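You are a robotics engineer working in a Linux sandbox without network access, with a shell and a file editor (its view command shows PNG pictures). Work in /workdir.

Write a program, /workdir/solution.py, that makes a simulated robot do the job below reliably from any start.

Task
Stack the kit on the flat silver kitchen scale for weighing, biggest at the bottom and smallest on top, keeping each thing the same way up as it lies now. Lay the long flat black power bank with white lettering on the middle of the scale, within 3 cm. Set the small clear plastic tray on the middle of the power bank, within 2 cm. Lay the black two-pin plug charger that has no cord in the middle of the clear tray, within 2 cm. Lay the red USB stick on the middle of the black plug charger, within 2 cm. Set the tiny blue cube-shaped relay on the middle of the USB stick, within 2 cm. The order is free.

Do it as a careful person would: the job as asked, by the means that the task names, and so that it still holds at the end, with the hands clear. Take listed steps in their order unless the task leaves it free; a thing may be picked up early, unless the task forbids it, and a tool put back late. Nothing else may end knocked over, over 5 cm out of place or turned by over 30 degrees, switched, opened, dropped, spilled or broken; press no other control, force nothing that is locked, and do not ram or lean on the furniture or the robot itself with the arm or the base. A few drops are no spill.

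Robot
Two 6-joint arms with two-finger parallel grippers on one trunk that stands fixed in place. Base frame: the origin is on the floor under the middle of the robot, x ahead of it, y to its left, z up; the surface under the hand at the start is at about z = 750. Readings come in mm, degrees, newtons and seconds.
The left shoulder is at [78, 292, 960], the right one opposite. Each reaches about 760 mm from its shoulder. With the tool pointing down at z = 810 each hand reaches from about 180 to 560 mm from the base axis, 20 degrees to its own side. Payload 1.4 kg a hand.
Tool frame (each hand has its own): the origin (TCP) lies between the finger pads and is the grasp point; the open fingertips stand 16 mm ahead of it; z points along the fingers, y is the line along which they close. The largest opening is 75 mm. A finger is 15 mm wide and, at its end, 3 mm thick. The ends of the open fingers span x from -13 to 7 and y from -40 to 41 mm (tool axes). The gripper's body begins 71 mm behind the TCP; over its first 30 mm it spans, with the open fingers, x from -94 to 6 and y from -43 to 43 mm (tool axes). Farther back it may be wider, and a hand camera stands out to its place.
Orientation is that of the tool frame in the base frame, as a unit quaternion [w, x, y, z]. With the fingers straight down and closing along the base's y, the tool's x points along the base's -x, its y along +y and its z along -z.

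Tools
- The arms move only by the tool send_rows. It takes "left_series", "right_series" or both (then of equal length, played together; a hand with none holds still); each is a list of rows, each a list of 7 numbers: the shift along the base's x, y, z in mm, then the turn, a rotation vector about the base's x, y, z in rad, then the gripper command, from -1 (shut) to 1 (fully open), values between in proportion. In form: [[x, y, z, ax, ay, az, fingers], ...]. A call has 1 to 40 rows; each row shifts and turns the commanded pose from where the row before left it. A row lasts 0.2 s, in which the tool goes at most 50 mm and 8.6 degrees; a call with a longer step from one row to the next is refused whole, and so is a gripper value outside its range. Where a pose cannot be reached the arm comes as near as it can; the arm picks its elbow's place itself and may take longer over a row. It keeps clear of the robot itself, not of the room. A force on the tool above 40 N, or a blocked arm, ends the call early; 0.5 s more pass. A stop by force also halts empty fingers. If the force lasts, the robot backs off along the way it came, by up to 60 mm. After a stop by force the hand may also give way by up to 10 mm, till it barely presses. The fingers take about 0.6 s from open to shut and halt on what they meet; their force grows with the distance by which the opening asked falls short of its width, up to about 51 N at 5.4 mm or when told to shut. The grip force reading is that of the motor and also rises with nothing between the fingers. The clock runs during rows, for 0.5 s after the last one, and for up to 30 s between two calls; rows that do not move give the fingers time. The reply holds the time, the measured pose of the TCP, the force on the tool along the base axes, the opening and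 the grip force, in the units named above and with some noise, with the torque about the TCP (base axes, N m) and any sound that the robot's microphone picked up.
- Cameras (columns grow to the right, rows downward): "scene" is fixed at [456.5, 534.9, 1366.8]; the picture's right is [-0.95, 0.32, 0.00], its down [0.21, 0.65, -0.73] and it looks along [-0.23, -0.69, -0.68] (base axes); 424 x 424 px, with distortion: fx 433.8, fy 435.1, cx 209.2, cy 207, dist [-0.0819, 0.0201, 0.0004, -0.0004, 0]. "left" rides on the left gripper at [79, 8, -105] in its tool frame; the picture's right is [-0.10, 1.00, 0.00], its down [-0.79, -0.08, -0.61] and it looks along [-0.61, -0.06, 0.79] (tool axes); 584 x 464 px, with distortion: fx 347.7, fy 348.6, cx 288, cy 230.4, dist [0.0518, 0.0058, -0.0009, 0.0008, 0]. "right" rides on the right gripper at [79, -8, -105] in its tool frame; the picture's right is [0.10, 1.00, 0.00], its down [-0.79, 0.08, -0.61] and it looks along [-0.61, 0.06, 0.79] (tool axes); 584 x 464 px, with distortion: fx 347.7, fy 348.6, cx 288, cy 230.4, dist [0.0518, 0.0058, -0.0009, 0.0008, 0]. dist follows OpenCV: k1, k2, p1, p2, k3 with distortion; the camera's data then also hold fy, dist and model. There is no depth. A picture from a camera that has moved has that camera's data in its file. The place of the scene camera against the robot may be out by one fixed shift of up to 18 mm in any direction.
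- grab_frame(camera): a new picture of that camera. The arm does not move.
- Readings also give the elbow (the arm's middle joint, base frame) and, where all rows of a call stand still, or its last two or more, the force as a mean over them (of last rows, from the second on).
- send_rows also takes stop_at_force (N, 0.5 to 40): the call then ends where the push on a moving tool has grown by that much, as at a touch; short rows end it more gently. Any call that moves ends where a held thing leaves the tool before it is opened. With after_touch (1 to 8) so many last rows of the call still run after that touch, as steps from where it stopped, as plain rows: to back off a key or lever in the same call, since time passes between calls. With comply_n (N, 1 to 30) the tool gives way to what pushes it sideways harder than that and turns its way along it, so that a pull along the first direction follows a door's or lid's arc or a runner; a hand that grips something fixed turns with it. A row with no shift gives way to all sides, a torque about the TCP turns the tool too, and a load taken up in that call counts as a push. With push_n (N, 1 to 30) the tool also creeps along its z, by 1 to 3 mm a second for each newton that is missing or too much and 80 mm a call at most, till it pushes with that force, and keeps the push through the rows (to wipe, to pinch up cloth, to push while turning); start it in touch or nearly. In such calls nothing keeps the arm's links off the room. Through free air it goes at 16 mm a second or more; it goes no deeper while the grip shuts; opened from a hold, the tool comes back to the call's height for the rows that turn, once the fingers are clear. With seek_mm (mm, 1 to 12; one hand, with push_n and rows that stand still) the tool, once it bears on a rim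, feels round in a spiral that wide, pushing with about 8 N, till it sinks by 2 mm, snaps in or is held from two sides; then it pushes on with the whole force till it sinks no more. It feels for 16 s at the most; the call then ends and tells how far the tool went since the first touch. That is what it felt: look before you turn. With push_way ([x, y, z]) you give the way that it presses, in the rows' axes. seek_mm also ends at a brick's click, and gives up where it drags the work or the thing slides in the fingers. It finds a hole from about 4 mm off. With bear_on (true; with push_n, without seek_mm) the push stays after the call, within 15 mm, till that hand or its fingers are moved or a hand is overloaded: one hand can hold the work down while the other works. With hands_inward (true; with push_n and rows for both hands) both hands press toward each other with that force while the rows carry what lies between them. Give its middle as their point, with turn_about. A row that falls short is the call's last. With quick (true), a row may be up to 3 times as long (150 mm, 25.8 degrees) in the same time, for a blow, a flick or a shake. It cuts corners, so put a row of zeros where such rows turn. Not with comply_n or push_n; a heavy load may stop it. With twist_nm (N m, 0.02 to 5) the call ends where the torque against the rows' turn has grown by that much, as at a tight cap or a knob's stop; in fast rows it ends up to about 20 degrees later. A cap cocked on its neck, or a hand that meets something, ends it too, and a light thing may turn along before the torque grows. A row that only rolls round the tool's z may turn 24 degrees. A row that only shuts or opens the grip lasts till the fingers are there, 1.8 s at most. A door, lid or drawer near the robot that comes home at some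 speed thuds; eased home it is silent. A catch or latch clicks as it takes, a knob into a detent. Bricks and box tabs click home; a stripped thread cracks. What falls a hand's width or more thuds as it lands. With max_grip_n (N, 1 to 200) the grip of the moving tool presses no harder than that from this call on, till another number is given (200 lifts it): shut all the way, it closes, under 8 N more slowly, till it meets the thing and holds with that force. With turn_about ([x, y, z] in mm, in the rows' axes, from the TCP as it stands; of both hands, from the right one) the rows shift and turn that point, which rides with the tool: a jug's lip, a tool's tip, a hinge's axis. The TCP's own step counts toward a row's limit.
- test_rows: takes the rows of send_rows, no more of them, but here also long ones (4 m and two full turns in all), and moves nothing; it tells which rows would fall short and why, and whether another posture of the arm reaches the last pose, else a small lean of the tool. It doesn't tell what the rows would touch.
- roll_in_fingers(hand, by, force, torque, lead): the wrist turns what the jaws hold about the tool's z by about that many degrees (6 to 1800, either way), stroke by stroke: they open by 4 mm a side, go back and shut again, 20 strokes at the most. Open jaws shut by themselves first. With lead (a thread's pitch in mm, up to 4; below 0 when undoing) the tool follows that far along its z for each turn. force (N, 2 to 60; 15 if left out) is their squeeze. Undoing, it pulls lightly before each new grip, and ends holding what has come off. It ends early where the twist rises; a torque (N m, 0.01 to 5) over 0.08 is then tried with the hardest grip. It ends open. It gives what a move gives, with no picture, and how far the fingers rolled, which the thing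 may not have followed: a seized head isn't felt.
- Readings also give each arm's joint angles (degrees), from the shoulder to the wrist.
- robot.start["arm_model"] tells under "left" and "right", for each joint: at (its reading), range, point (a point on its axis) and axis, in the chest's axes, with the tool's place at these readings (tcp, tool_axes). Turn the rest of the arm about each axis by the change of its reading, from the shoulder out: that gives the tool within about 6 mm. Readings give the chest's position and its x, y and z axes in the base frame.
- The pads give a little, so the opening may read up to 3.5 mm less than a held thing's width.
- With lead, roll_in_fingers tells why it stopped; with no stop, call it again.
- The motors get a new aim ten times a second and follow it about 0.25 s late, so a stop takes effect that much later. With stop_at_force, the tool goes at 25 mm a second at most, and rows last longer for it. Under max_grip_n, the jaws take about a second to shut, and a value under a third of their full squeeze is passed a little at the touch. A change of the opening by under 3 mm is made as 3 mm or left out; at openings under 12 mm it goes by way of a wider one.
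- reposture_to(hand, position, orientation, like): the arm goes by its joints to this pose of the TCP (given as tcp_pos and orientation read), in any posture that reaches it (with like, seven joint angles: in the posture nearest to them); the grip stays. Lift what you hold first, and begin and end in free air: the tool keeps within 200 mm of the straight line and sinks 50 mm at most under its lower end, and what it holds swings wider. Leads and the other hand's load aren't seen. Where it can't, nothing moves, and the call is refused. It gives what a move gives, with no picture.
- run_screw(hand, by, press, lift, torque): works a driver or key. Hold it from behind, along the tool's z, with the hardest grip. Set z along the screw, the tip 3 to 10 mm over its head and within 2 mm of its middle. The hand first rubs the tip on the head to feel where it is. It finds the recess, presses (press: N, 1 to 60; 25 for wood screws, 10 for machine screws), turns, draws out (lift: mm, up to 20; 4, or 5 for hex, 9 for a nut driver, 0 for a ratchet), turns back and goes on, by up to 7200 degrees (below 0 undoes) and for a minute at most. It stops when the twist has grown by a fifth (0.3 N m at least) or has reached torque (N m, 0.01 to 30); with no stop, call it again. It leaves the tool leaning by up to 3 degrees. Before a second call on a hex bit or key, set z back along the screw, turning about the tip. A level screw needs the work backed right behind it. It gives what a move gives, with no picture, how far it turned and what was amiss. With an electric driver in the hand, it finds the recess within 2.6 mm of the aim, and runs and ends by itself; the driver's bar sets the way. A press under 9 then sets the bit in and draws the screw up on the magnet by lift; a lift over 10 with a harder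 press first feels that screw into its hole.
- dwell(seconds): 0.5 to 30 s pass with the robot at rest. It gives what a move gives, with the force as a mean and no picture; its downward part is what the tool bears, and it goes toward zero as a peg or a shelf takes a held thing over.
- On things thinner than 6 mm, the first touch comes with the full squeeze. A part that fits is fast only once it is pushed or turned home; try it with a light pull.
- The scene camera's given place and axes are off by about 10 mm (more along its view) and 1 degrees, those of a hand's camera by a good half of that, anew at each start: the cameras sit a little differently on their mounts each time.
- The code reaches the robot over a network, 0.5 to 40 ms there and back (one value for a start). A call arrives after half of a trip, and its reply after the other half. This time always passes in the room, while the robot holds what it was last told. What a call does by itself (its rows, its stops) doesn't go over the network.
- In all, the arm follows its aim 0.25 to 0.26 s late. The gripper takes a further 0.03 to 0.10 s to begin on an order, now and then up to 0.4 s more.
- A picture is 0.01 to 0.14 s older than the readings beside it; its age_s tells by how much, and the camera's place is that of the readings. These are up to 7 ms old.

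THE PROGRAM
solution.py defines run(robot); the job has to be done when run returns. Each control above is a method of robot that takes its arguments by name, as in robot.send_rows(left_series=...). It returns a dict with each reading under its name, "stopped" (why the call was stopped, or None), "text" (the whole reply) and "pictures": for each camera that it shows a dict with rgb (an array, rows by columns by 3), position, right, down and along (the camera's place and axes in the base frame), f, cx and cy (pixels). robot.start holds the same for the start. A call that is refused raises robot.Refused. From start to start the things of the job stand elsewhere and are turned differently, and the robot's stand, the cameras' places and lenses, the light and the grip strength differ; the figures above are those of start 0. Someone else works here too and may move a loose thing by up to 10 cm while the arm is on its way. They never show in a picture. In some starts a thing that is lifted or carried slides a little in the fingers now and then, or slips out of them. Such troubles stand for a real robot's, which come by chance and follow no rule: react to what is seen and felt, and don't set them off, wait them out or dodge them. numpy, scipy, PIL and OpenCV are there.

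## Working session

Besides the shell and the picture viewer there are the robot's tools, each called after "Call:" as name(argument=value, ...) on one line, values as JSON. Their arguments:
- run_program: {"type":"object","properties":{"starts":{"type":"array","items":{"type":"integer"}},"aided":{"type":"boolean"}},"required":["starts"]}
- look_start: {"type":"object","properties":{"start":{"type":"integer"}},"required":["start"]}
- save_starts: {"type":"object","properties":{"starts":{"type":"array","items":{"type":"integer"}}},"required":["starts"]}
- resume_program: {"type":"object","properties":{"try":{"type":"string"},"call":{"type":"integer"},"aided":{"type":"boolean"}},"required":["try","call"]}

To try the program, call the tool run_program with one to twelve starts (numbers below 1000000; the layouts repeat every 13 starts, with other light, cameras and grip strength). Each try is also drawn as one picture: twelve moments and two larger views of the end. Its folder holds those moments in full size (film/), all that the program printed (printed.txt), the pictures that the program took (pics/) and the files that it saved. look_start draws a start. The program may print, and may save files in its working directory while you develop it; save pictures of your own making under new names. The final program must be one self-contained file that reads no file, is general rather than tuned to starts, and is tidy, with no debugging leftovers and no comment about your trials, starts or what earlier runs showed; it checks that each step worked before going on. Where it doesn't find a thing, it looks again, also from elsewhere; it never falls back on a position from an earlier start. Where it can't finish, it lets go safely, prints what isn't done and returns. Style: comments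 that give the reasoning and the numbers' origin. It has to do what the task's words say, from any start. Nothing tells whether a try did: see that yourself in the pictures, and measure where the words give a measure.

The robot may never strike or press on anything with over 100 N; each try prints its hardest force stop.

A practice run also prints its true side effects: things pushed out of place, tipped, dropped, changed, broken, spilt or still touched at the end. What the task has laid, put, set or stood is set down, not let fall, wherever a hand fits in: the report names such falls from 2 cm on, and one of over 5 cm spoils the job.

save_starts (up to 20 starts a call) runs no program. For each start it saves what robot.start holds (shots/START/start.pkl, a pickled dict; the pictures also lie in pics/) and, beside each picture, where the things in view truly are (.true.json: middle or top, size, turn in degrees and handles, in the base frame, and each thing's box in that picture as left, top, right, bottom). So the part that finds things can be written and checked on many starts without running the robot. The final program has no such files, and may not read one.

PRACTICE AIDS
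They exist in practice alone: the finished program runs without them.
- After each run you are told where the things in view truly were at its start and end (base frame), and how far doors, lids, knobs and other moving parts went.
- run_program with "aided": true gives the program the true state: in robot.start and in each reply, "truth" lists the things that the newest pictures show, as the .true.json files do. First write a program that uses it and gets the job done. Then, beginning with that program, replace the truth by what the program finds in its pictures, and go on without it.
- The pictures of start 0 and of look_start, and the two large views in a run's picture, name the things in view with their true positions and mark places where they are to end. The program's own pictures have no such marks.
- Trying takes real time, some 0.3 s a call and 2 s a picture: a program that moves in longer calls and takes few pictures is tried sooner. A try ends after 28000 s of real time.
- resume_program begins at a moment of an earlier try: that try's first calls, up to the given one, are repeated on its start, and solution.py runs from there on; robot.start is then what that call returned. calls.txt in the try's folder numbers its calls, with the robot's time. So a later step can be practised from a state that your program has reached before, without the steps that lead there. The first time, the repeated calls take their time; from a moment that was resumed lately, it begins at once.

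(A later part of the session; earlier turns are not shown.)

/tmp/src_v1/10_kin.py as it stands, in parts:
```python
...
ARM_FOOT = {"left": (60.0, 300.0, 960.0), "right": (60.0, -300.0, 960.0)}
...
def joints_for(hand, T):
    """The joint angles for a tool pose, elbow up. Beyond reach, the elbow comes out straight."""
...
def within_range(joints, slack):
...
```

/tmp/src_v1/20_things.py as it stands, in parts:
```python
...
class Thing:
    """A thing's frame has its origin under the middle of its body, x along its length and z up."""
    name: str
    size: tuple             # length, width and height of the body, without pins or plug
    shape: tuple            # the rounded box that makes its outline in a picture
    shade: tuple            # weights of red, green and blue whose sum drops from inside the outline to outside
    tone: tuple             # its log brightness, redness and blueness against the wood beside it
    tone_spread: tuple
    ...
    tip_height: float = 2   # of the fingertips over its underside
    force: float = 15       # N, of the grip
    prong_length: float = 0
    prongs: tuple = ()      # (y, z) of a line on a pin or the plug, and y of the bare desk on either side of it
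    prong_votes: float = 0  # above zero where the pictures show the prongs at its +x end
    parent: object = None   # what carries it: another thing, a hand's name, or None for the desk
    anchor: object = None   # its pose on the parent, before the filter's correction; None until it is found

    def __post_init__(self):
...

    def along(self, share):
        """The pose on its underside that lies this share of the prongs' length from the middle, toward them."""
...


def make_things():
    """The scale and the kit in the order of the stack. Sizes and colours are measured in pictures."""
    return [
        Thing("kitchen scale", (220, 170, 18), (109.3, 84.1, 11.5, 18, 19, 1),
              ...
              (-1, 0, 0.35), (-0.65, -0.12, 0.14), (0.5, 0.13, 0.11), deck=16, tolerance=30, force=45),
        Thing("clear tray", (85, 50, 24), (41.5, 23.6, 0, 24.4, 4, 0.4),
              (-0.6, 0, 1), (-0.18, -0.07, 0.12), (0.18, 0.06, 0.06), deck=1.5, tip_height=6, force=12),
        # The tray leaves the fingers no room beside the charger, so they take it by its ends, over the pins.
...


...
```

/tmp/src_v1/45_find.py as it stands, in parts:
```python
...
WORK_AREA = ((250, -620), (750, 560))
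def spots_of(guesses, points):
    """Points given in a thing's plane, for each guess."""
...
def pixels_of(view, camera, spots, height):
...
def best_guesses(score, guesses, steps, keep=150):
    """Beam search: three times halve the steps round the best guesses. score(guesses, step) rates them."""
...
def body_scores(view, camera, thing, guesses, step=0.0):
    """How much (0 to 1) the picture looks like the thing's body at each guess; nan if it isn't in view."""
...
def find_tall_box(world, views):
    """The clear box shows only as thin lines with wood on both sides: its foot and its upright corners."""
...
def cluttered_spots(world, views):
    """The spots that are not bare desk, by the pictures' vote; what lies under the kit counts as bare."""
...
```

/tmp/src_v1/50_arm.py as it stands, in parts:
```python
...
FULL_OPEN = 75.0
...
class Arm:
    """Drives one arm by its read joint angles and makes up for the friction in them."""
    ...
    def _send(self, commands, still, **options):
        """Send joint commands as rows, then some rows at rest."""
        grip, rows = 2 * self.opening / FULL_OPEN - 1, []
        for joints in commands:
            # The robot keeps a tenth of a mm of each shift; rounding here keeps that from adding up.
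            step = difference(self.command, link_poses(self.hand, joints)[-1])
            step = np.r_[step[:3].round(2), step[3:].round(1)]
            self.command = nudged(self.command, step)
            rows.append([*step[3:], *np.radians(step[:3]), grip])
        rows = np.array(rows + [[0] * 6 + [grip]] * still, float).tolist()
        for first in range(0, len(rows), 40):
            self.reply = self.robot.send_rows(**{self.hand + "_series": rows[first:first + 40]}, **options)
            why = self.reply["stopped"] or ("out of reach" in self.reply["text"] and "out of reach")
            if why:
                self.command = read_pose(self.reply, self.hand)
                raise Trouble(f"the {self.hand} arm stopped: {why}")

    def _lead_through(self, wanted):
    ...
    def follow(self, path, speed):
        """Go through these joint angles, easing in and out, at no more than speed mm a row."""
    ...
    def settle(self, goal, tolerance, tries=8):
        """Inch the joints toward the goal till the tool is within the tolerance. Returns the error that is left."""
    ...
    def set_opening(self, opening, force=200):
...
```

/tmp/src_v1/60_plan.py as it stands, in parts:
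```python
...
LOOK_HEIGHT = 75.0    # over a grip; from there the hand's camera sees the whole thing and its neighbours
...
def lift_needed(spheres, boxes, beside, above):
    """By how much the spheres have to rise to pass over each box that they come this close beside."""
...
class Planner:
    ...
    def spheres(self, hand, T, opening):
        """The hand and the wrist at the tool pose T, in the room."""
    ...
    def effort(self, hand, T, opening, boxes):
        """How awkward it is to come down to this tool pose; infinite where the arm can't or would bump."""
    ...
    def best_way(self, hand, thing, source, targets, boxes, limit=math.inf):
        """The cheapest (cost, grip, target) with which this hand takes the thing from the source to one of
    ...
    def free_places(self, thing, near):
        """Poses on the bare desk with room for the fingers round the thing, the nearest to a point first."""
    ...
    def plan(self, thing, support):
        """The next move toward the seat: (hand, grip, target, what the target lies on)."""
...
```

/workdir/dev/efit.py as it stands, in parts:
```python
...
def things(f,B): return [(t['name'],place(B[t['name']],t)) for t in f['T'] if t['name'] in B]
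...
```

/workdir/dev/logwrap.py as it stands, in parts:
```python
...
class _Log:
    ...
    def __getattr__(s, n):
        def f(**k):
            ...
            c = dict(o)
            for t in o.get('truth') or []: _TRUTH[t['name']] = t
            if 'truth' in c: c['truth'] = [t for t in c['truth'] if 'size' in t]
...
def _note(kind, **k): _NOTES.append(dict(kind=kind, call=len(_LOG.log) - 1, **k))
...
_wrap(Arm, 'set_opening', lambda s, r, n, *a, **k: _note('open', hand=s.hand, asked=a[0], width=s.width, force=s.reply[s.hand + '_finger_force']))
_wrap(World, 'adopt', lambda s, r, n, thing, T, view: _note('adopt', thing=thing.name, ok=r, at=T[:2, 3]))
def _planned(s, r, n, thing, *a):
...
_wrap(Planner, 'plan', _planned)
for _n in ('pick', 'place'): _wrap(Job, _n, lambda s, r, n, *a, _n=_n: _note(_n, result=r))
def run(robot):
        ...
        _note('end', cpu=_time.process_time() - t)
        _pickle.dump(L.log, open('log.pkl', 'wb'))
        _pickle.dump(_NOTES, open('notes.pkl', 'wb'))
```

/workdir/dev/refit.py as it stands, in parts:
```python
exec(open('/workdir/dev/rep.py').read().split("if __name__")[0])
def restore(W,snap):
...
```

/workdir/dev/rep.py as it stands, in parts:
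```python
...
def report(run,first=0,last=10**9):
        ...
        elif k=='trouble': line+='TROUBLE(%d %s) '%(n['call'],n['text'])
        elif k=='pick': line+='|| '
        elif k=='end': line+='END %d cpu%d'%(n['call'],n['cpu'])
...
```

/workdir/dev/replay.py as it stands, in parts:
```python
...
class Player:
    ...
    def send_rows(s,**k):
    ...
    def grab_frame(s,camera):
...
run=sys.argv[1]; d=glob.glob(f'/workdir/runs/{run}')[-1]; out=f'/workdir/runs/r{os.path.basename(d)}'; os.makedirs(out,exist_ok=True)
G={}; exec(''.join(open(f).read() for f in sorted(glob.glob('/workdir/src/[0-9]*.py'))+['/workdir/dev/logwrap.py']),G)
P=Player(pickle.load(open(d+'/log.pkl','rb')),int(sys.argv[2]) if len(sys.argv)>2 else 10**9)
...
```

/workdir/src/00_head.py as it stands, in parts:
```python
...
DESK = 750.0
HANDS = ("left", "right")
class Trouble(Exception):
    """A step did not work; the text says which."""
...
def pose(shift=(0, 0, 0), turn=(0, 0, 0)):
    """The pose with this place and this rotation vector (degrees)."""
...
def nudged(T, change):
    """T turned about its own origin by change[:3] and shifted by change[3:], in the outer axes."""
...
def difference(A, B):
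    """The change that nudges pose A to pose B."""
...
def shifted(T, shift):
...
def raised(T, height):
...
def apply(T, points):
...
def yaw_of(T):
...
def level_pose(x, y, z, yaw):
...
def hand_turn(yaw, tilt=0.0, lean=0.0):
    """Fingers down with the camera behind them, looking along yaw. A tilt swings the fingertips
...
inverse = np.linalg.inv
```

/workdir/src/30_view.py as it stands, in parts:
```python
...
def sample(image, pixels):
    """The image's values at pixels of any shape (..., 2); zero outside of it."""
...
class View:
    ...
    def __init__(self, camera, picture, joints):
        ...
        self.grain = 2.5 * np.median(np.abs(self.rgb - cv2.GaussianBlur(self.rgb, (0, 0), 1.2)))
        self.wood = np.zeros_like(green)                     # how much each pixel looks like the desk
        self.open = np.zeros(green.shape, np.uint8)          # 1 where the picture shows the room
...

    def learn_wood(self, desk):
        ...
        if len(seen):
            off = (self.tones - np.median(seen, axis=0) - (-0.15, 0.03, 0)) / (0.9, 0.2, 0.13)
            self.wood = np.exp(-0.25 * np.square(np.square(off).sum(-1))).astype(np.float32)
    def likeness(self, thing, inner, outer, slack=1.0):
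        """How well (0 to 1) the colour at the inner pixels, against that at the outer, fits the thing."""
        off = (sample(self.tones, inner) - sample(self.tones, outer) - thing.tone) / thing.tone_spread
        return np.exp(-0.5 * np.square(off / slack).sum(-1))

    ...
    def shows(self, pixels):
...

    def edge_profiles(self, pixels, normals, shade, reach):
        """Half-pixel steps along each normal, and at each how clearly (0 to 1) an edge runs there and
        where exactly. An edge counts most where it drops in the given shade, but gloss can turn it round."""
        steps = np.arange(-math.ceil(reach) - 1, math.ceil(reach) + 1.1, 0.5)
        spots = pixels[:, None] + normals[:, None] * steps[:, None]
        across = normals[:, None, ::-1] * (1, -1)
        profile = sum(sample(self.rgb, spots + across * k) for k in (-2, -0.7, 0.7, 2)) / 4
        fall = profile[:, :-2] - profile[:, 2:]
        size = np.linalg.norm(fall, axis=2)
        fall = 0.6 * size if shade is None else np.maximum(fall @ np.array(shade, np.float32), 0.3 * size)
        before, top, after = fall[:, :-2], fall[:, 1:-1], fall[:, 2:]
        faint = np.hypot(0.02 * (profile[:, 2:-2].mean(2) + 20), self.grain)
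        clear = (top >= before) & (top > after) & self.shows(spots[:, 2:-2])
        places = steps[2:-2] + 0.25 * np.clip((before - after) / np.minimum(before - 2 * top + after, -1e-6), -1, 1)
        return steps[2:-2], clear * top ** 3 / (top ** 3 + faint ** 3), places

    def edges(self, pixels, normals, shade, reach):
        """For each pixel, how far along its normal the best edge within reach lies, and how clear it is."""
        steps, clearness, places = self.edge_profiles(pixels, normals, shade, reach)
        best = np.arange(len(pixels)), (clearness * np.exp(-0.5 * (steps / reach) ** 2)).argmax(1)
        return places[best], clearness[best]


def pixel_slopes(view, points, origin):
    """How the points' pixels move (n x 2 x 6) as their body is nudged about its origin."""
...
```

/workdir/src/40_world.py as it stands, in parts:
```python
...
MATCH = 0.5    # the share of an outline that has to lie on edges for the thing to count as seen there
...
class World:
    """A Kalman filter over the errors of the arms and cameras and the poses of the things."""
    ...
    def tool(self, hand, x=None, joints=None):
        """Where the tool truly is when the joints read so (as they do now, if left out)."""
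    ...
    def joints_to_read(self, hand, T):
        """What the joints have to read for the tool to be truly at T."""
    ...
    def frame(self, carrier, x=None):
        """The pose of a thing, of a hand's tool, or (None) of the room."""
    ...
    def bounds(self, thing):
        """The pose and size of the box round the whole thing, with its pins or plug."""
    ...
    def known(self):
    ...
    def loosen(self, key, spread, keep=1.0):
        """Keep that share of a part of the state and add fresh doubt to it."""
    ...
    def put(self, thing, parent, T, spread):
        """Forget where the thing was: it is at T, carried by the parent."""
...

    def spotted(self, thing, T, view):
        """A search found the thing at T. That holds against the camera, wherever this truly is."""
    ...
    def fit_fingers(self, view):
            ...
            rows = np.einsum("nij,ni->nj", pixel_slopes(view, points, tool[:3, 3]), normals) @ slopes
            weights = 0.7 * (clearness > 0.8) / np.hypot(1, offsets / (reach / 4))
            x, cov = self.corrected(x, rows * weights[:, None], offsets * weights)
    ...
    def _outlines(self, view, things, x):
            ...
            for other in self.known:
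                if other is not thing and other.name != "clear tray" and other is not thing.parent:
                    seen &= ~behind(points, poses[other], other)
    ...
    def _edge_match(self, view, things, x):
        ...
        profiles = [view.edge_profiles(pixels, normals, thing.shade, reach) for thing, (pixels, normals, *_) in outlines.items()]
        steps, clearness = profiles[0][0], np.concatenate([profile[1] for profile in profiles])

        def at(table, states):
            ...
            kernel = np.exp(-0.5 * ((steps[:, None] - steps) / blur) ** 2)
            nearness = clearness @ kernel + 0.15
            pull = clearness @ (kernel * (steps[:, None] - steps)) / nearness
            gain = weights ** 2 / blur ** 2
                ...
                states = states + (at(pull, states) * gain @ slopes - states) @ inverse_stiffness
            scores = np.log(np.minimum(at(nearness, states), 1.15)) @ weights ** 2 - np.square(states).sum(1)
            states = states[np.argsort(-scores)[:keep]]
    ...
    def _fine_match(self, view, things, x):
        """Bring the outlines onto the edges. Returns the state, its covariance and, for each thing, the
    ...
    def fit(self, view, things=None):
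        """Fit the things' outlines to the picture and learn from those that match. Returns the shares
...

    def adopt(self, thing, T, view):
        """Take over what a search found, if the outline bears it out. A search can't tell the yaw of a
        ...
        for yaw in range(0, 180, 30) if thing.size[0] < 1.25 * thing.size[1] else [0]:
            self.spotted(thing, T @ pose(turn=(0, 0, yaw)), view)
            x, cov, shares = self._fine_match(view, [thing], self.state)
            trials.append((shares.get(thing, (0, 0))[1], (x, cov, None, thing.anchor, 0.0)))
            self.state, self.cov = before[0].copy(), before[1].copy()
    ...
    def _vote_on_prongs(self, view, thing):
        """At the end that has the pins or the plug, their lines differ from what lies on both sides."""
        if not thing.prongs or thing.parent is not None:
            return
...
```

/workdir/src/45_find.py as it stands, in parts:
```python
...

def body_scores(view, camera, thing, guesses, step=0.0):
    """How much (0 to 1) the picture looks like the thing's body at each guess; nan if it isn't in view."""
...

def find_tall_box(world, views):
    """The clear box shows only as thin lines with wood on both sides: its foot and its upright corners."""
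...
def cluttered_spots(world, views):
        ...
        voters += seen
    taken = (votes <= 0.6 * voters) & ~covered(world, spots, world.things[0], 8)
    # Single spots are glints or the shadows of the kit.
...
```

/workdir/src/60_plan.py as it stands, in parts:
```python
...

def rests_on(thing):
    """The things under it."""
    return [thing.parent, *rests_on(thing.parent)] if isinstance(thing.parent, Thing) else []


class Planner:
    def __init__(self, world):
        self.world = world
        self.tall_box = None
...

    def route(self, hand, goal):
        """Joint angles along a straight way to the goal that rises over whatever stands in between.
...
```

View /workdir/view/s.png

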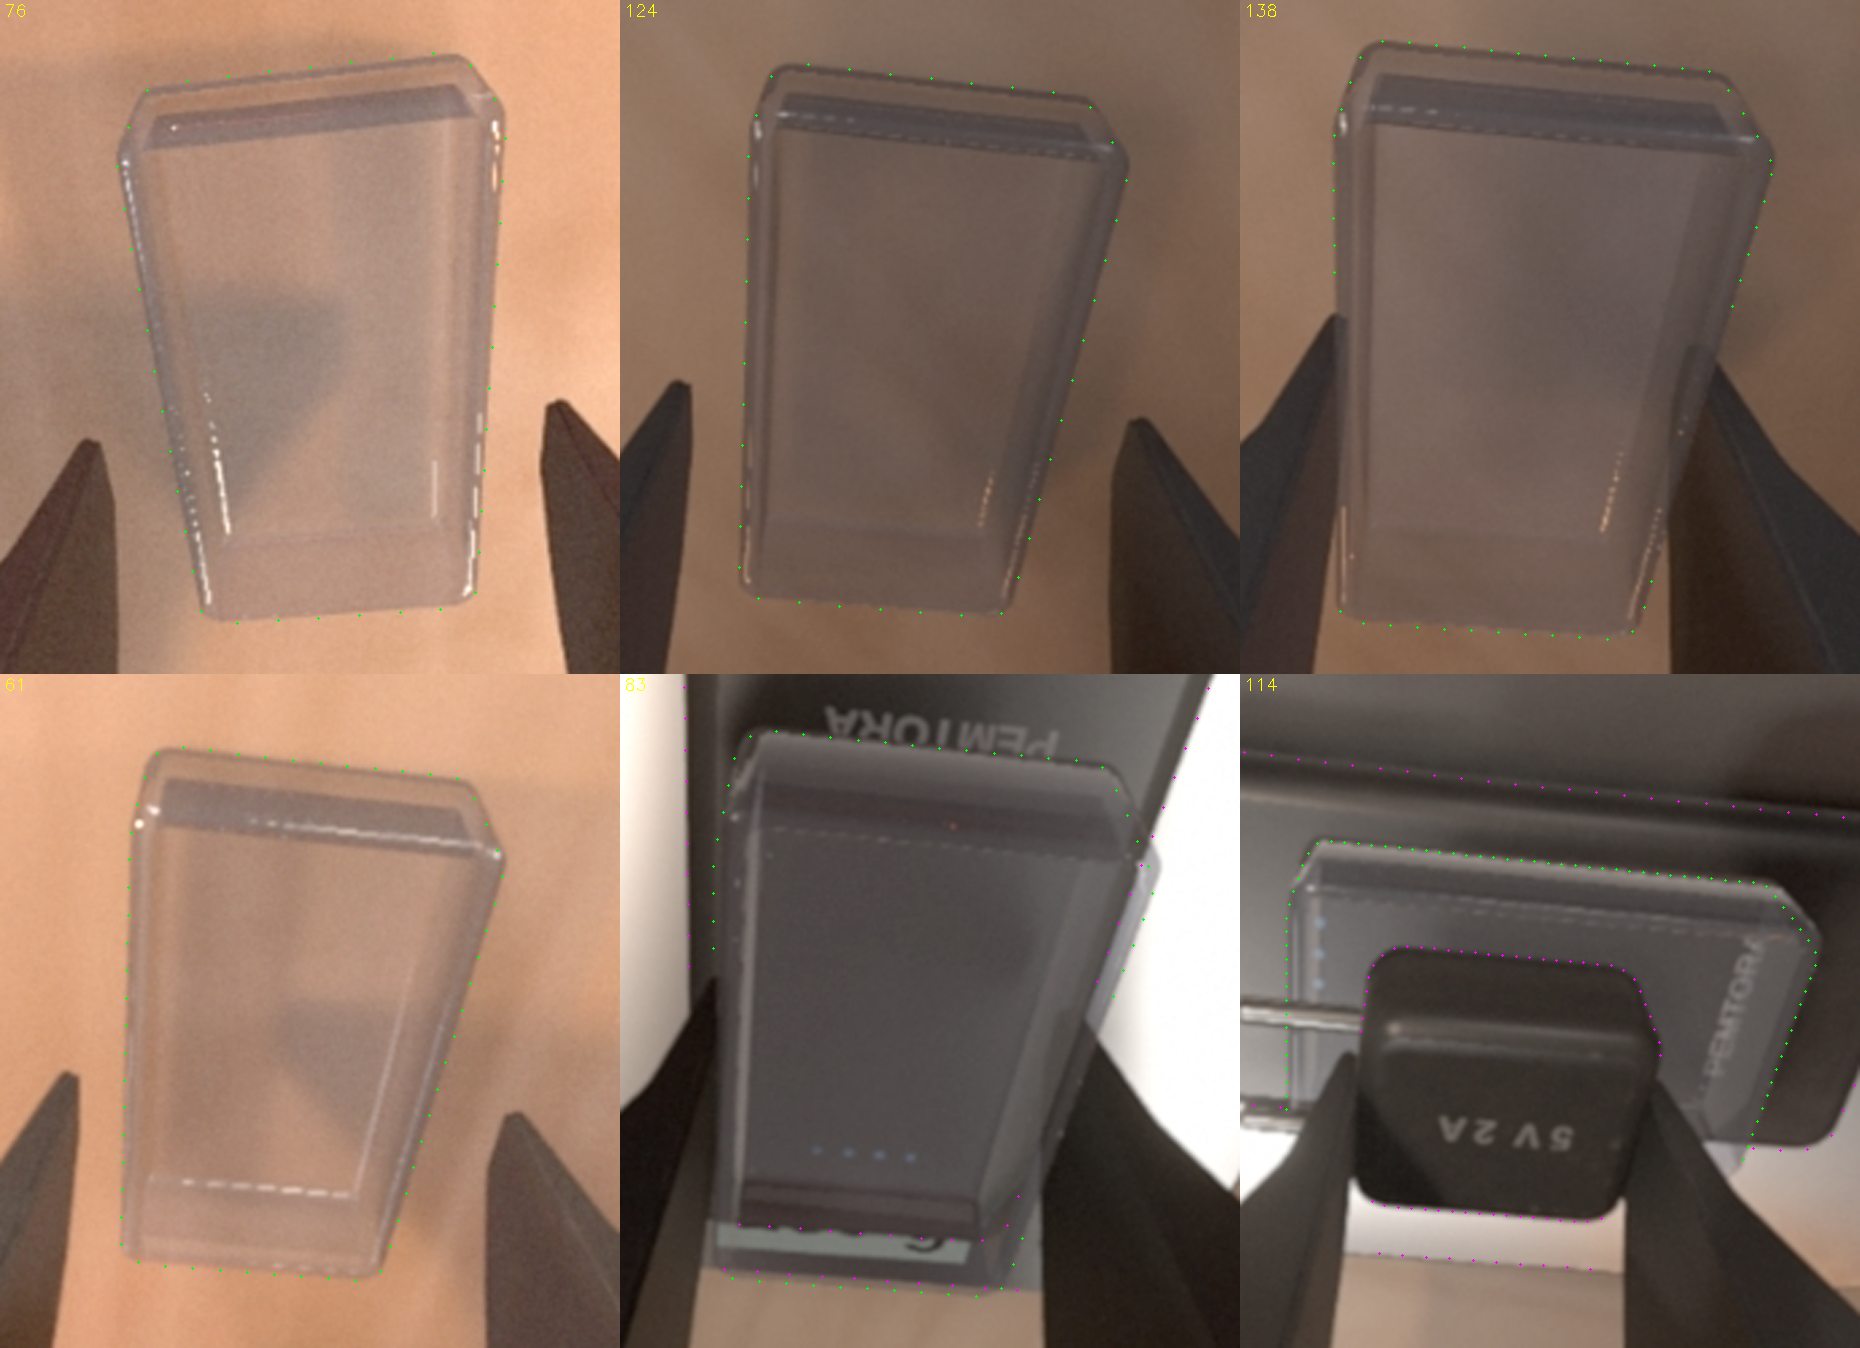

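```bash
cd /workdir && export OMP_NUM_THREADS=1 && python - <<'E'
def sub(f,*pairs):
    s=open('/workdir/src/'+f).read()
    for a,b in zip(pairs[::2],pairs[1::2]):
        assert s.count(a)==1,(f,a,s.count(a)); s=s.replace(a,b)
    open('/workdir/src/'+f,'w').write(s)
open('/workdir/dev/sub.py','w').write('''def sub(f,*pairs):
    s=open('/workdir/src/'+f).read()
    for a,b in zip(pairs[::2],pairs[1::2]):
        assert s.count(a)==1,(f,a,s.count(a)); s=s.replace(a,b)
    open('/workdir/src/'+f,'w').write(s)
def between(f,a,b,new):
    s=open('/workdir/src/'+f).read(); i=s.index(a); j=s.index(b,i) if b else len(s)
    open('/workdir/src/'+f,'w').write(s[:i]+new+s[j:])
''')
exec(open('/workdir/dev/sub.py').read())
sub('20_things.py','(41.5, 23.6, 0, 24.4, 4, 0.4)','(42.3, 24.8, 0, 24, 5, 0.5)','deck=1.5, tip_height=6, force=12)','deck=1.5, tip_height=4, force=12, clear=True)',
 "    prong_length: float = 0\n","    clear: bool = False\n    prong_length: float = 0\n",
 "None until it is found\n","None while it is lost\n    last: object = None     # its pose when it was lost\n",
 "\n\ndef make_things():",'''

def rests_on(thing):
    """The things under it."""
    return [thing.parent, *rests_on(thing.parent)] if isinstance(thing.parent, Thing) else []


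def make_things():''')
between('60_plan.py','def rests_on','class Planner','')
between('30_view.py','    def edge_profiles','def pixel_slopes','''    def edge_profiles(self, pixels, normals, shade, reach):
        """Half-pixel steps along each normal, and at each the merit of an edge there (0.5 for a faint one,
        3 at the most) and its exact place. The given shade counts most, but gloss can turn it round."""
        steps = np.arange(-math.ceil(reach) - 1, math.ceil(reach) + 1.1, 0.5)
        spots = pixels[:, None] + normals[:, None] * steps[:, None]
        across = normals[:, None, ::-1] * (1, -1)
        profile = sum(sample(self.rgb, spots + across * k) for k in (-2, -0.7, 0.7, 2)) / 4
        fall = profile[:, :-2] - profile[:, 2:]
        size = np.linalg.norm(fall, axis=2)
        fall = 0.6 * size if shade is None else np.maximum(fall @ np.array(shade, np.float32), 0.3 * size)
        before, top, after = fall[:, :-2], fall[:, 1:-1], fall[:, 2:]
        peak = (top >= before) & (top > after) & self.shows(spots[:, 2:-2])
        strength = np.minimum(peak * top / np.hypot(0.02 * (profile[:, 2:-2].mean(2) + 20), self.grain), 9)
        places = steps[2:-2] + 0.25 * np.clip((before - after) / np.minimum(before - 2 * top + after, -1e-6), -1, 1)
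        return steps[2:-2], strength ** 3.5 / (strength ** 3 + 1), places

    def edges(self, pixels, normals, shade, reach):
        """For each pixel, how far along its normal the best edge within reach lies, and how sure (0 to 1) it is."""
        steps, merit, places = self.edge_profiles(pixels, normals, shade, reach)
        best = np.arange(len(pixels)), (merit * np.exp(-0.5 * (steps / reach) ** 2)).argmax(1)
        return places[best], np.minimum(merit[best], 1)


''')
sub('30_view.py','''        self.wood = np.zeros_like(green) ''','''        self.wood_tone = np.median(self.tones, axis=(0, 1))
        self.wood = np.zeros_like(green) ''',
'''            off = (self.tones - np.median(seen, axis=0) - (-0.15''','''            self.wood_tone = np.median(seen, axis=0)
            off = (self.tones - self.wood_tone - (-0.15''',
'''        """How well (0 to 1) the colour at the inner pixels, against that at the outer, fits the thing."""
        off = (sample(self.tones, inner) - sample(self.tones, outer) - thing.tone) / thing.tone_spread
''','''        """How well (0 to 1) the colour at the inner pixels fits the thing, against the wood at the outer
        pixels or, with None, against the picture's wood as a whole."""
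        wood = self.wood_tone if outer is None else sample(self.tones, outer)
        off = (sample(self.tones, inner) - wood - thing.tone) / thing.tone_spread
''')
s=open('/workdir/src/40_world.py').read()
s=s.replace('steps, clearness = profiles[0][0]','steps, merit = profiles[0][0]').replace('nearness = clearness @ kernel','nearness = merit @ kernel').replace('pull = clearness @','pull = merit @').replace('np.log(np.minimum(at(nearness, states), 1.15))','np.log(at(nearness, states))').replace('clearness > 0.8','sure > 0.9').replace('clearness','sure')
s=s.replace('other.name != "clear tray"','not other.clear')
open('/workdir/src/40_world.py','w').write(s)
between('40_world.py','    def spotted','        (seen,)','''    def lose(self, thing):
        """Where the thing is, and what lay on it, is no longer known."""
        for above in self.known:
            if above.parent is thing:
                self.lose(above)
        thing.last, thing.parent, thing.anchor = self.frame(thing), None, None

    def spotted(self, thing, support, T, view):
        """A search found the thing at T. That holds against the camera, wherever this truly is."""
        self.put(thing, support, T, (0.05, 0.05, 10, 50, 50, 0.05))
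''')
sub('40_world.py','def adopt(self, thing, T, view):','def adopt(self, thing, support, T, view):','self.spotted(thing, T @','self.spotted(thing, support, T @','(x, cov, None, thing.anchor, 0.0)','(x, cov, support, thing.anchor, 0.0)',
'        if not thing.prongs or thing.parent is not None:','        if not thing.prongs or (thing.parent is not None and abs(thing.prong_votes) > 0.5):',
'    def adopt(','''    def allow_for_move(self, view, thing, spread):
        """Add that much doubt to the thing's pose, if its outline then matches clearly better."""
        def share():
            return self._fine_match(view, [thing], self.state)[2].get(thing, (0, 1))[1]

        still, cov = share(), self.cov.copy()
        self.loosen(thing, spread)
        if still < 0.9 and share() > max(still + 0.08, MATCH + 0.1):
            return True
        self.cov = cov
        return False

    def adopt(''')
between('45_find.py','def body_scores','def find_tall_box','''def body_scores(view, camera, thing, floor, guesses, step=0.0):
    """How much (0 to 1) the picture looks like the thing's body at each guess; nan if it isn't in view.
    floor is the height over the desk of what it lies on."""
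    half, count = thing.high[:2], 2 if step > 3.9 else 5
    sides = np.repeat([1, 1j, -1, -1j], count)
    rim = sides * (1 + 1j * np.tile(np.linspace(-1, 1, 2 * count + 1)[1::2] * 0.85, 4))
    rim = rim.real * half[0] + 1j * rim.imag * half[1]
    pixel = np.linalg.norm(camera[:3, 3] - (*guesses[0, :2], DESK)) / view.picture["f"]
    gap = max(0.8 * step, np.clip(2.3 * pixel, 2.5, half[1] * 0.6))
    inner, outer = spots_of(guesses, rim - gap * sides), spots_of(guesses, rim + 1.5 * gap * sides)
    # The outline runs along the foot of the sides that face the camera and along the top of the others.
    facing = ((complex(*camera[:2, 3]) - inner) * np.conj(outer - inner)).real > 0
    height = floor + np.where(facing, thing.low[2] + 0.4 * thing.shape[-1], thing.high[2] - 0.4 * thing.shape[-1])
    inner, outer = pixels_of(view, camera, inner, height), pixels_of(view, camera, outer, height)
    core = pixels_of(view, camera, spots_of(guesses, 0.55 * rim), floor + (thing.low[2] + thing.high[2]) / 2)
    seen = view.shows(inner) & view.shows(outer)
    change = sample(view.tones, inner) - sample(view.tones, outer)
    if floor:
        # Beside it is glossy steel or black plastic, so any change of colour may be its edge.
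        ends = np.tanh(np.linalg.norm(change * (1, 3, 3), axis=-1) / (0.12 if thing.clear else 0.4))
        scores = ends * (0.5 if thing.clear else view.likeness(thing, inner, None, 1.7) * view.likeness(thing, core, None, 1.7))
    else:
        way = np.divide(thing.tone, np.square(thing.tone_spread))
        ends = np.clip(change @ way / (0.7 * way @ thing.tone), 0, 1)
        scores = (view.likeness(thing, inner, outer) * (0.4 + 0.6 * view.likeness(thing, core, outer, 1.5))
                  * (0.3 + 0.7 * sample(view.wood, outer)))
    # The colour has to end on all four sides; that tells the USB stick from a red handle, for one.
    weakest = np.where(seen, ends, 0.5).reshape(-1, 4, count).mean(2).min(1)
    return np.where(seen.mean(1) > 0.55, np.where(seen, scores, 0.15).mean(1) * (0.5 + 0.5 * weakest), np.nan)


def outside_by(spots, T, size):
    """How far the spots lie outside the footprint of a box at the pose T."""
    own = (spots - complex(*T[:2, 3])) * np.exp(-1j * math.radians(yaw_of(T)))
    return np.hypot(np.maximum(np.abs(own.real) - size[0] / 2, 0), np.maximum(np.abs(own.imag) - size[1] / 2, 0))


def covered(world, spots, support, but, margin):
    """Which spots of a support lie under a known thing, or within the margin of one."""
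    taken = np.zeros(spots.shape, bool)
    for thing in world.known:
        if thing.parent is support and thing is not but:
            taken |= outside_by(spots, *world.bounds(thing)) <= margin
    return taken


def search(world, thing, support, views, area=WORK_AREA):
    """The thing's likeliest pose on the support by all these pictures: its mean score in them, the pose,
    and the picture that shows it best."""
    length, width, _ = thing.size
    step = np.clip(width / 5, 4, 12 if support is None else 5)
    turns = math.ceil(math.pi * length / 2.6 / step)       # so that the ends move little more than a step
    places = np.mgrid[area[0][0]:area[1][0]:step, area[0][1]:area[1][1]:step].reshape(2, -1).T
    places = places[~covered(world, places @ (1, 1j), support, thing, width / 4)]
    floor = 0.0
    if support:
        floor = world.frame(support)[2, 3] + support.deck - DESK
        places = places[outside_by(places @ (1, 1j), *world.bounds(support)) < 4]
    cameras, found = [world.camera(view) for view in views], []
    for view, camera in zip(views, cameras) if len(places) else ():
        pixels = pixels_of(view, camera, places @ (1, 1j), floor + (thing.low[2] + thing.high[2]) / 2)
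        seen = view.shows(pixels)
        if seen.any():
            # Only the places whose colour is most like the thing's are worth trying at every yaw.
            likely = places[seen][np.argsort(-view.likeness(thing, pixels[seen], None, 5))[:3000]]
            guesses = np.c_[np.repeat(likely, turns, 0), np.tile(np.arange(turns) * 180 / turns, len(likely))]
            found.append(best_guesses(lambda g, s: np.nan_to_num(body_scores(view, camera, thing, floor, g, s)),
                                      guesses, np.array([step, step, 180 / turns]))[0])
    if not found:
        return 0.0, None, None
    guesses = np.concatenate(found)
    scores = np.array([body_scores(view, camera, thing, floor, guesses) for view, camera in zip(views, cameras)])
    best = np.nansum(scores - 0.12, axis=0).argmax()
    (x, y, yaw), scores = guesses[best], scores[:, best]
    nearness = np.nan_to_num(scores / [math.dist(c[:2, 3], (x, y)) + c[2, 3] - DESK for c in cameras])
    return (np.nansum(scores) / max(1, np.isfinite(scores).sum()), level_pose(x, y, DESK + floor, yaw),
            views[nearness.argmax()])


''')
sub('45_find.py','covered(world, spots, world.things[0], 8)','covered(world, spots, None, world.things[0], 8)')
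sub('60_plan.py','''    def route(self''','''    def plan_aside(self, thing):
        """A move that takes the thing off the stack and to the bare desk."""
        source = self.world.frame(thing)
        boxes = self.boxes([thing, *rests_on(thing)]), self.boxes([thing])
        for place, hand in itertools.product(itertools.islice(self.free_places(thing, (400, 0)), 24), HANDS):
            way = self.best_way(hand, thing, source, [place, place @ pose(turn=(0, 0, 180))], boxes, 60)
            if way:
                return hand, way[1], way[2], None
        raise Trouble(f"neither arm can take the {thing.name} off the stack")

    def place_for_load(self, hand, thing):
        """The nearest pose on the bare desk in which the hand can set down what it holds."""
        held, boxes = inverse(self.world.frame(thing)) @ self.world.tool(hand), self.boxes()
        for place in self.free_places(thing, self.world.frame(thing)[:2, 3]):
            for target in (place, place @ pose(turn=(0, 0, 180))):
                if self.effort(hand, target @ held, self.world.arms[hand].width + 11, boxes) < 20:
                    return target
        raise Trouble(f"there is no free place for the {thing.name}")

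    def viewpoints(self, spot, height):
        """Hands and tool poses, that high over the desk, whose cameras see the spot from several sides."""
        boxes = self.boxes()
        for hand in sorted(HANDS, key=lambda hand: math.dist(ARM_FOOT[hand][:2], spot)):
            outward = math.degrees(math.atan2(*np.subtract(spot, ARM_FOOT[hand][:2])[::-1]))
            for yaw in (0, 60, -60):
                for tilt in (0, 12, 24, -12):
                    # What lies 20 degrees ahead of the fingers' direction is clear of them in the picture.
                    ahead = (height + 105) * math.tan(math.radians(20 + tilt)) - 79 - 1.8 * tilt
                    T = shifted(hand_turn(outward + yaw, tilt), apply(level_pose(*spot, DESK + height, outward + yaw), (-ahead, 0, 0)))
                    if (within_range(self.world.joints_to_read(hand, T), 0) and math.hypot(*T[:2, 3]) > 260
                            and lift_needed(self.spheres(hand, T, FULL_OPEN), boxes, 22, 14) <= 0):
                        yield hand, T
                        break

    def route(self''')
E
cat > src/70_job.py <<'E'
# ---------------------------------------------------------------- the job

# Hand poses as (x, y, z, yaw, tilt). Parked, the arms leave the scene camera's view free. The tour
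# passes over the tall box and turns the wrists both ways, which shows their errors.
PARK = {"left": (210, 360, 1030, 0, 10), "right": (210, -400, 1030, 0, 10)}
TOUR = {"left": [(340, 190, 1005, -15, 0), (380, 190, 1005, -70, 10), (370, 130, 1005, 55, 10), (305, 360, 1005, 15, 0)],
        "right": [(350, -130, 990, 20, 5), (390, -150, 990, 80, 10), (370, -100, 990, -55, 10), (320, -330, 990, 0, 0)]}
FOUND = 0.22    # a search's score from which its find is tried; true finds score 0.25 to 0.9
STRAY = 130     # how far a thing may be from where it was: someone may move it by 10 cm


def hand_pose(x, y, z, yaw, tilt):
    return shifted(hand_turn(yaw, tilt), (x, y, z))


def tilt_of(T):
    return math.degrees(math.acos(min(1.0, T[2, 2])))


class Job:
    def __init__(self, robot):
        self.robot = robot
        self.arms = {hand: Arm(robot, hand) for hand in HANDS}
        self.world = World(robot.start, self.arms)
        self.planner = Planner(self.world)
        self.things = self.world.things
        self.working = None    # the hand that isn't parked
        self.grip = None       # with which it took, or is about to take, a thing

    # -- looking

    def picture(self, camera):
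        return self.world.view(camera, self.robot.grab_frame(camera=camera)["pictures"][camera])

    def find(self, thing, views, near=None, supports=(None,)):
        """Search the pictures for the thing, everywhere or near a spot. Returns whether it was found."""
        area = WORK_AREA if near is None else (near - STRAY, near + STRAY)
        finds = [(*search(self.world, thing, support, views, area), support) for support in supports]
        return any(score > FOUND and self.world.adopt(thing, support, T, view)
                   for score, T, view, support in sorted(finds, key=lambda find: -find[0]))

    def look(self, view):
        """Learn from a picture and follow up what has moved. Returns the things that are where they
        are thought to be, and those that should show well but don't."""
        world, seen, missed = self.world, set(), set()
        for thing, (shown, matched) in world.fit(view).items():
            if matched < MATCH and shown > 0.45 and thing.parent not in HANDS:
                if thing.parent is None and self.find(thing, [view], world.frame(thing)[:2, 3]):
                    matched = 1
                elif world.allow_for_move(view, thing, (3, 3, 6, 5, 5, 2)):
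                    matched = world.fit(view, [thing]).get(thing, (0, 0))[1]
                if matched < MATCH:
                    missed.add(thing)
            if matched >= MATCH:
                seen.add(thing)
        return seen, missed

    def tour(self):
        """Pictures of the whole desk: one of the scene camera and four of each hand."""
        self.park()
        views = [self.picture("scene")]
        for thing in self.things:
            if thing.anchor is None and thing.last is None:
                self.find(thing, views)
        for hand in HANDS:
            for station in TOUR[hand]:
                self.sweep(hand, station)
                views.append(self.picture(hand))
                self.world.fit(views[-1])
            self.sweep(hand, PARK[hand])
        return views

    def survey(self):
        """Find the things and the obstacles, and with them the errors of the cameras and the arms."""
        world = self.world
        for hand in HANDS:
            world.view(hand, self.robot.start["pictures"][hand])
            x, y, z = world.tool(hand)[:3, 3]
            if z < 1000:
                self.sweep(hand, (x, y, 1005, 0, 15))
            self.sweep(hand, PARK[hand])
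        views = self.tour()
        for thing in self.things:
            score, T, view = search(world, thing, None, views)
            if score > FOUND and (thing.anchor is None or thing.size[0] < 1.25 * thing.size[1]
                                  or math.dist(T[:2, 3], world.frame(thing)[:2, 3]) > 10):
                world.adopt(thing, None, T, view)
        self.planner.tall_box, _ = find_tall_box(world, views[:5])
        self.planner.clutter = cluttered_spots(world, views)

    def seek(self, thing):
        """Look for a lost thing: round the place where it was, then all over the desk, then closely
        at the spot that is most like it. One that has been carried may have dropped onto the stack."""
        scale = self.things[0]
        supports = [None] + [other for other in self.world.known if thing.last is not None and thing.last[2, 3] > DESK + 8
                             and scale in (other, *rests_on(other))]

        def peer(spot, height):
            views = []
            for hand, T in itertools.islice(self.planner.viewpoints(spot, height), 3):
                self.travel(hand, T)
                views.append(self.picture(hand))
                self.look(views[-1])
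                if self.find(thing, views, spot, supports):
                    return True
            return False

        if thing.last is not None and peer(thing.last[:2, 3], 190):
            return
        views = self.tour()
        if not self.find(thing, views, None, supports):
            _, T, _ = search(self.world, thing, None, views)
            if T is None or not peer(T[:2, 3], 130):
                raise Trouble(f"the {thing.name} is nowhere to be seen")

    # -- moving

    def sweep(self, hand, station):
        """Go by the joints to a pose high over the desk."""
        arm = self.arms[hand]
        arm.follow(np.linspace(arm.joints, joints_for(hand, hand_pose(*station)), 10)[1:], 32)

    def travel(self, hand, goal, speed=30):
        if self.working not in (None, hand):
            self.park()
        self.working = hand
        self.arms[hand].follow(self.planner.route(hand, goal), speed)

    def park(self):
        if self.working:
            self.travel(self.working, hand_pose(*PARK[self.working]))
            self.working = None

    def glide(self, hand, goal, tolerance=None):
        """A short, slow and straight move, ending within the tolerance if one is given."""
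        start = self.world.tool(hand)
        path = [self.world.joints_to_read(hand, nudged(start, difference(start, goal) * part))
                for part in np.linspace(0, 1, 5)[1:]]
        self.arms[hand].follow(path, 9)
        if tolerance:
            self.arms[hand].settle(path[-1], tolerance)

    def withdraw(self, hand):
        """Take the empty hand straight up from between the things, and open it for a free view."""
        self.glide(hand, raised(self.world.tool(hand), LOOK_HEIGHT))
        self.arms[hand].set_opening(FULL_OPEN)
        self.grip = None

    # -- taking and setting down

    def pick(self, hand, thing, grip):
        """Take the thing, looking at it once more at each stage of the way down."""
        world, arm, planned = self.world, self.arms[hand], self.world.bounds(thing)[0]

        def aim(height):
            return raised(world.frame(thing) @ grip.pose, height)

        def check_place():
            if thing not in self.look(self.picture(hand))[0]:
                world.lose(thing)
                raise Trouble(f"the {thing.name} is not where it was")
            if np.abs(difference(planned, world.bounds(thing)[0])).max() > 11:
                raise Trouble(f"the {thing.name} lies otherwise than was planned for")

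        self.travel(hand, aim(LOOK_HEIGHT))
        check_place()
        self.grip = grip
        arm.set_opening(grip.opening)
        for height, tolerance in ((thing.size[2] - thing.tip_height + 8, 1.1), (2, 1.3)):
            self.glide(hand, aim(height), tolerance)
            check_place()
        arm.settle(world.joints_to_read(hand, aim(0)), 0.9)
        arm.set_opening(0, thing.force)
        # The pads give by up to 3.5 mm; leaning fingers stand farther apart.
        if not -4.5 < arm.width - thing.size[grip.axis] < 4 + 0.3 * abs(grip.lean):
            world.lose(thing)
            raise Trouble(f"the fingers closed to {arm.width:.0f} mm on the {thing.name}")
        # The pads centre the thing and square it up; only along them does it stay where it was.
        held, found = inverse(grip.pose), inverse(world.tool(hand)) @ world.frame(thing)
        held[[0, 2], 3] = found[[0, 2], 3]
        spread = np.array([0, 0, 0.5, 1, 1, 1])
        spread[[grip.axis, 1 - grip.axis, 3 + grip.axis]] = 2, 0.5 + 0.5 * abs(grip.lean), 0.4 + 0.1 * abs(grip.lean)
        world.put(thing, hand, world.tool(hand) @ held, spread)
        self.glide(hand, raised(world.tool(hand), 24))
        self.check_hold(hand, thing)

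    def holds(self, hand, thing):
        return self.arms[hand].width > thing.size[self.grip.axis] - 5.5

    def check_hold(self, hand, thing):
        """See how the thing sits in the fingers now: it can slide along the pads and turn between them."""
        view = self.picture(hand)
        if not self.holds(hand, thing):
            raise Trouble(f"the {thing.name} has slipped out")
        slide = np.array([0, 0, 0.7, 0, 0, 4])
        slide[[self.grip.axis, 1 - self.grip.axis, 3 + self.grip.axis, 4 - self.grip.axis]] = 5, 1.5, 0.2, 3
        self.world.loosen(thing, slide / 12)
        self.world.allow_for_move(view, thing, slide)
        return self.look(view)

    def place(self, hand, thing, target, support):
        """Set the held thing down at the target, steering by its outline and that of the support."""
        world, arm = self.world, self.arms[hand]
        on_support = inverse(world.frame(support)) @ target

        def seat():
            T = world.frame(support) @ on_support
            return level_pose(*T[:3, 3], yaw_of(T))

        def aim(height):
            return raised(seat(), height) @ inverse(world.frame(thing)) @ world.tool(hand)

        rim = support.size[2] - support.deck if support else 0
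        self.travel(hand, aim(rim + 22), 22)
        seen, missed = self.check_hold(hand, thing)
        stack = [support, *rests_on(support)] if support else []
        if stack and not seen.intersection(stack):
            world.lose(stack[-1])
            raise Trouble(f"the {stack[-1].name} is not where it was")
        if np.abs(difference(target, seat())).max() > 25:
            raise Trouble(f"the {support.name} lies otherwise than was planned for")
        for _ in range(3):
            for height, tolerance in ((rim + 8, 1.2), (3, 1.2)):
                self.glide(hand, aim(height), tolerance)
                self.check_hold(hand, thing)
            # The aim lies a little past the touch, so that the thing is set down and not let fall.
            arm.settle(world.joints_to_read(hand, aim(-0.7)), 0.9, tries=4)
            if world.frame(thing)[2, 3] < seat()[2, 3] + 2.5:
                break
        else:
            raise Trouble(f"the {thing.name} does not go down onto its place")
        released = world.frame(thing)
        arm.set_opening(min(arm.width + 11, FULL_OPEN))
        world.put(thing, support, level_pose(*released[:2, 3], seat()[2, 3], yaw_of(released)), (0.2, 0.2, 2, 1.5, 1.5, 0.3))
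        self.withdraw(hand)
        if thing not in self.look(self.picture(hand))[0]:
            world.lose(thing)
            raise Trouble(f"the {thing.name} is not where it was set down")

    def recover(self):
        """After a trouble, free the working hand: what it still holds is set down on the desk."""
        hand = self.working
        if self.grip is None:
            return
        for thing in self.world.known:
            if thing.parent == hand and self.holds(hand, thing):
                return self.place(hand, thing, self.planner.place_for_load(hand, thing), None)
            if thing.parent == hand:
                self.world.lose(thing)
        self.arms[hand].set_opening(self.grip.opening)
        self.withdraw(hand)

    # -- the order of the work

    def seated(self, thing, support):
        """Whether the thing lies level on the middle of its support. One that carries nothing yet is
        held to a closer limit, since it is easily set right."""
        if thing.parent is not support:
            return False
        world, loaded = self.world, any(other.parent is thing for other in self.things)
        offset = math.dist(*((world.frame(t) @ t.along(1 / 3))[:2, 3] for t in (thing, support)))
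        return offset < thing.tolerance * (0.7 if loaded else 0.45) and tilt_of(world.frame(thing)) < 9

    def undone(self):
        return [(thing, support) for support, thing in zip(self.things, self.things[1:])
                if not self.seated(thing, support)]

    def step(self):
        """The next piece of work on the lowest thing that isn't seated."""
        thing, support = self.undone()[0]
        for needed in (support, thing):
            if needed.anchor is None:
                return self.seek(needed)
        in_the_way = [other for other in self.world.known if other is not thing and support in rests_on(other)]
        if in_the_way:
            thing = max(in_the_way, key=lambda other: len(rests_on(other)))
        hand, grip, target, under = self.planner.plan_aside(thing) if in_the_way else self.planner.plan(thing, support)
        self.pick(hand, thing, grip)
        self.place(hand, thing, target, under)

    def run(self):
        self.survey()
        troubles = 0
        # Five things, each passed on once, take ten steps.
        for _ in range(40):
            try:
                self.recover()
                if not self.undone() or troubles >= 12:
                    break
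                self.step()
            except Trouble as trouble:
                troubles += 1
                print("Trouble:", trouble)
        self.park()
        for thing, support in self.undone():
            print(f"Not done: the {thing.name} does not lie on the middle of the {support.name}.")


def run(robot):
    Job(robot).run()
E
python - <<'E'
exec(open('/workdir/dev/sub.py').read())
sub('50_arm.py','''            self.reply = self.robot.send_rows(**{self.hand + "_series": rows[first:first + 40]}, **options)
''','''            try:
                self.reply = self.robot.send_rows(**{self.hand + "_series": rows[first:first + 40]}, **options)
            except self.robot.Refused as refusal:
                raise Trouble(f"the {self.hand} arm refused a move: {refusal}") from refusal
            self.command = reached[min(first + 40, len(reached) - 1)]
''','''        grip, rows = 2 * self.opening / FULL_OPEN - 1, []''','''        grip, rows, reached = 2 * self.opening / FULL_OPEN - 1, [], [self.command]''',
'''step = difference(self.command, link_poses''','''step = difference(reached[-1], link_poses''','''            self.command = nudged(self.command, step)
''','''            reached.append(nudged(reached[-1], step))
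''')
s=open('/workdir/dev/logwrap.py').read()
s=s.replace("lambda s, r, n, thing, T, view: _note('adopt', thing=thing.name, ok=r, at=T[:2, 3]))","lambda s, r, n, thing, sup, T, view: _note('adopt', thing=thing.name, ok=r, at=T[:2, 3], on=sup and sup.name))\n_wrap(World, 'allow_for_move', lambda s, r, n, view, thing, spread: r and _note('moved', thing=thing.name))")
s=s.replace("for _n in ('pick', 'place'):","for _n in ('pick', 'place', 'seek'):")
s=s.replace("            for t in o.get('truth') or []: _TRUTH[t['name']] = t","            for t in o.get('truth') or []: _TRUTH[t['name']] = {**t, 'call': len(s.log)}")
s=s.replace("        _pickle.dump(L.log","        _NOTES[-1]['frames'] = _NOTES and [n for n in _NOTES if n['kind'] == 'fit'][-1]['after']['frames']\n        _pickle.dump(L.log")
open('/workdir/dev/logwrap.py','w').write(s)
s=open('/workdir/dev/rep.py').read()
s=s.replace("        elif k=='pick'","        elif k=='moved': line+='MOVED-%s '%n['thing'][:2]\n        elif k=='pick'")
open('/workdir/dev/rep.py','w').write(s)
E
./build.sh && python dev/replay.py 007_start26 50 && python dev/rep.py r007_start26
```

```text
1509 solution.py
replay ends at 49
== r007_start26adopt-ki adopt-po adopt-cl adopt-pl adopt-US adopt-re [6 ] [8 ] [10 ] [12 ] [15 ] [17 ] [19 ] [21 ] adopt-pl adopt-re 
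23 PLAN po r t0 l0 ->ki(426,-220) [24 po9/7] w74.9 [32 po9/7] [36 po9/5] w67.7 [45 po9/4] || [47 po9/4] END 49 cpu21
```

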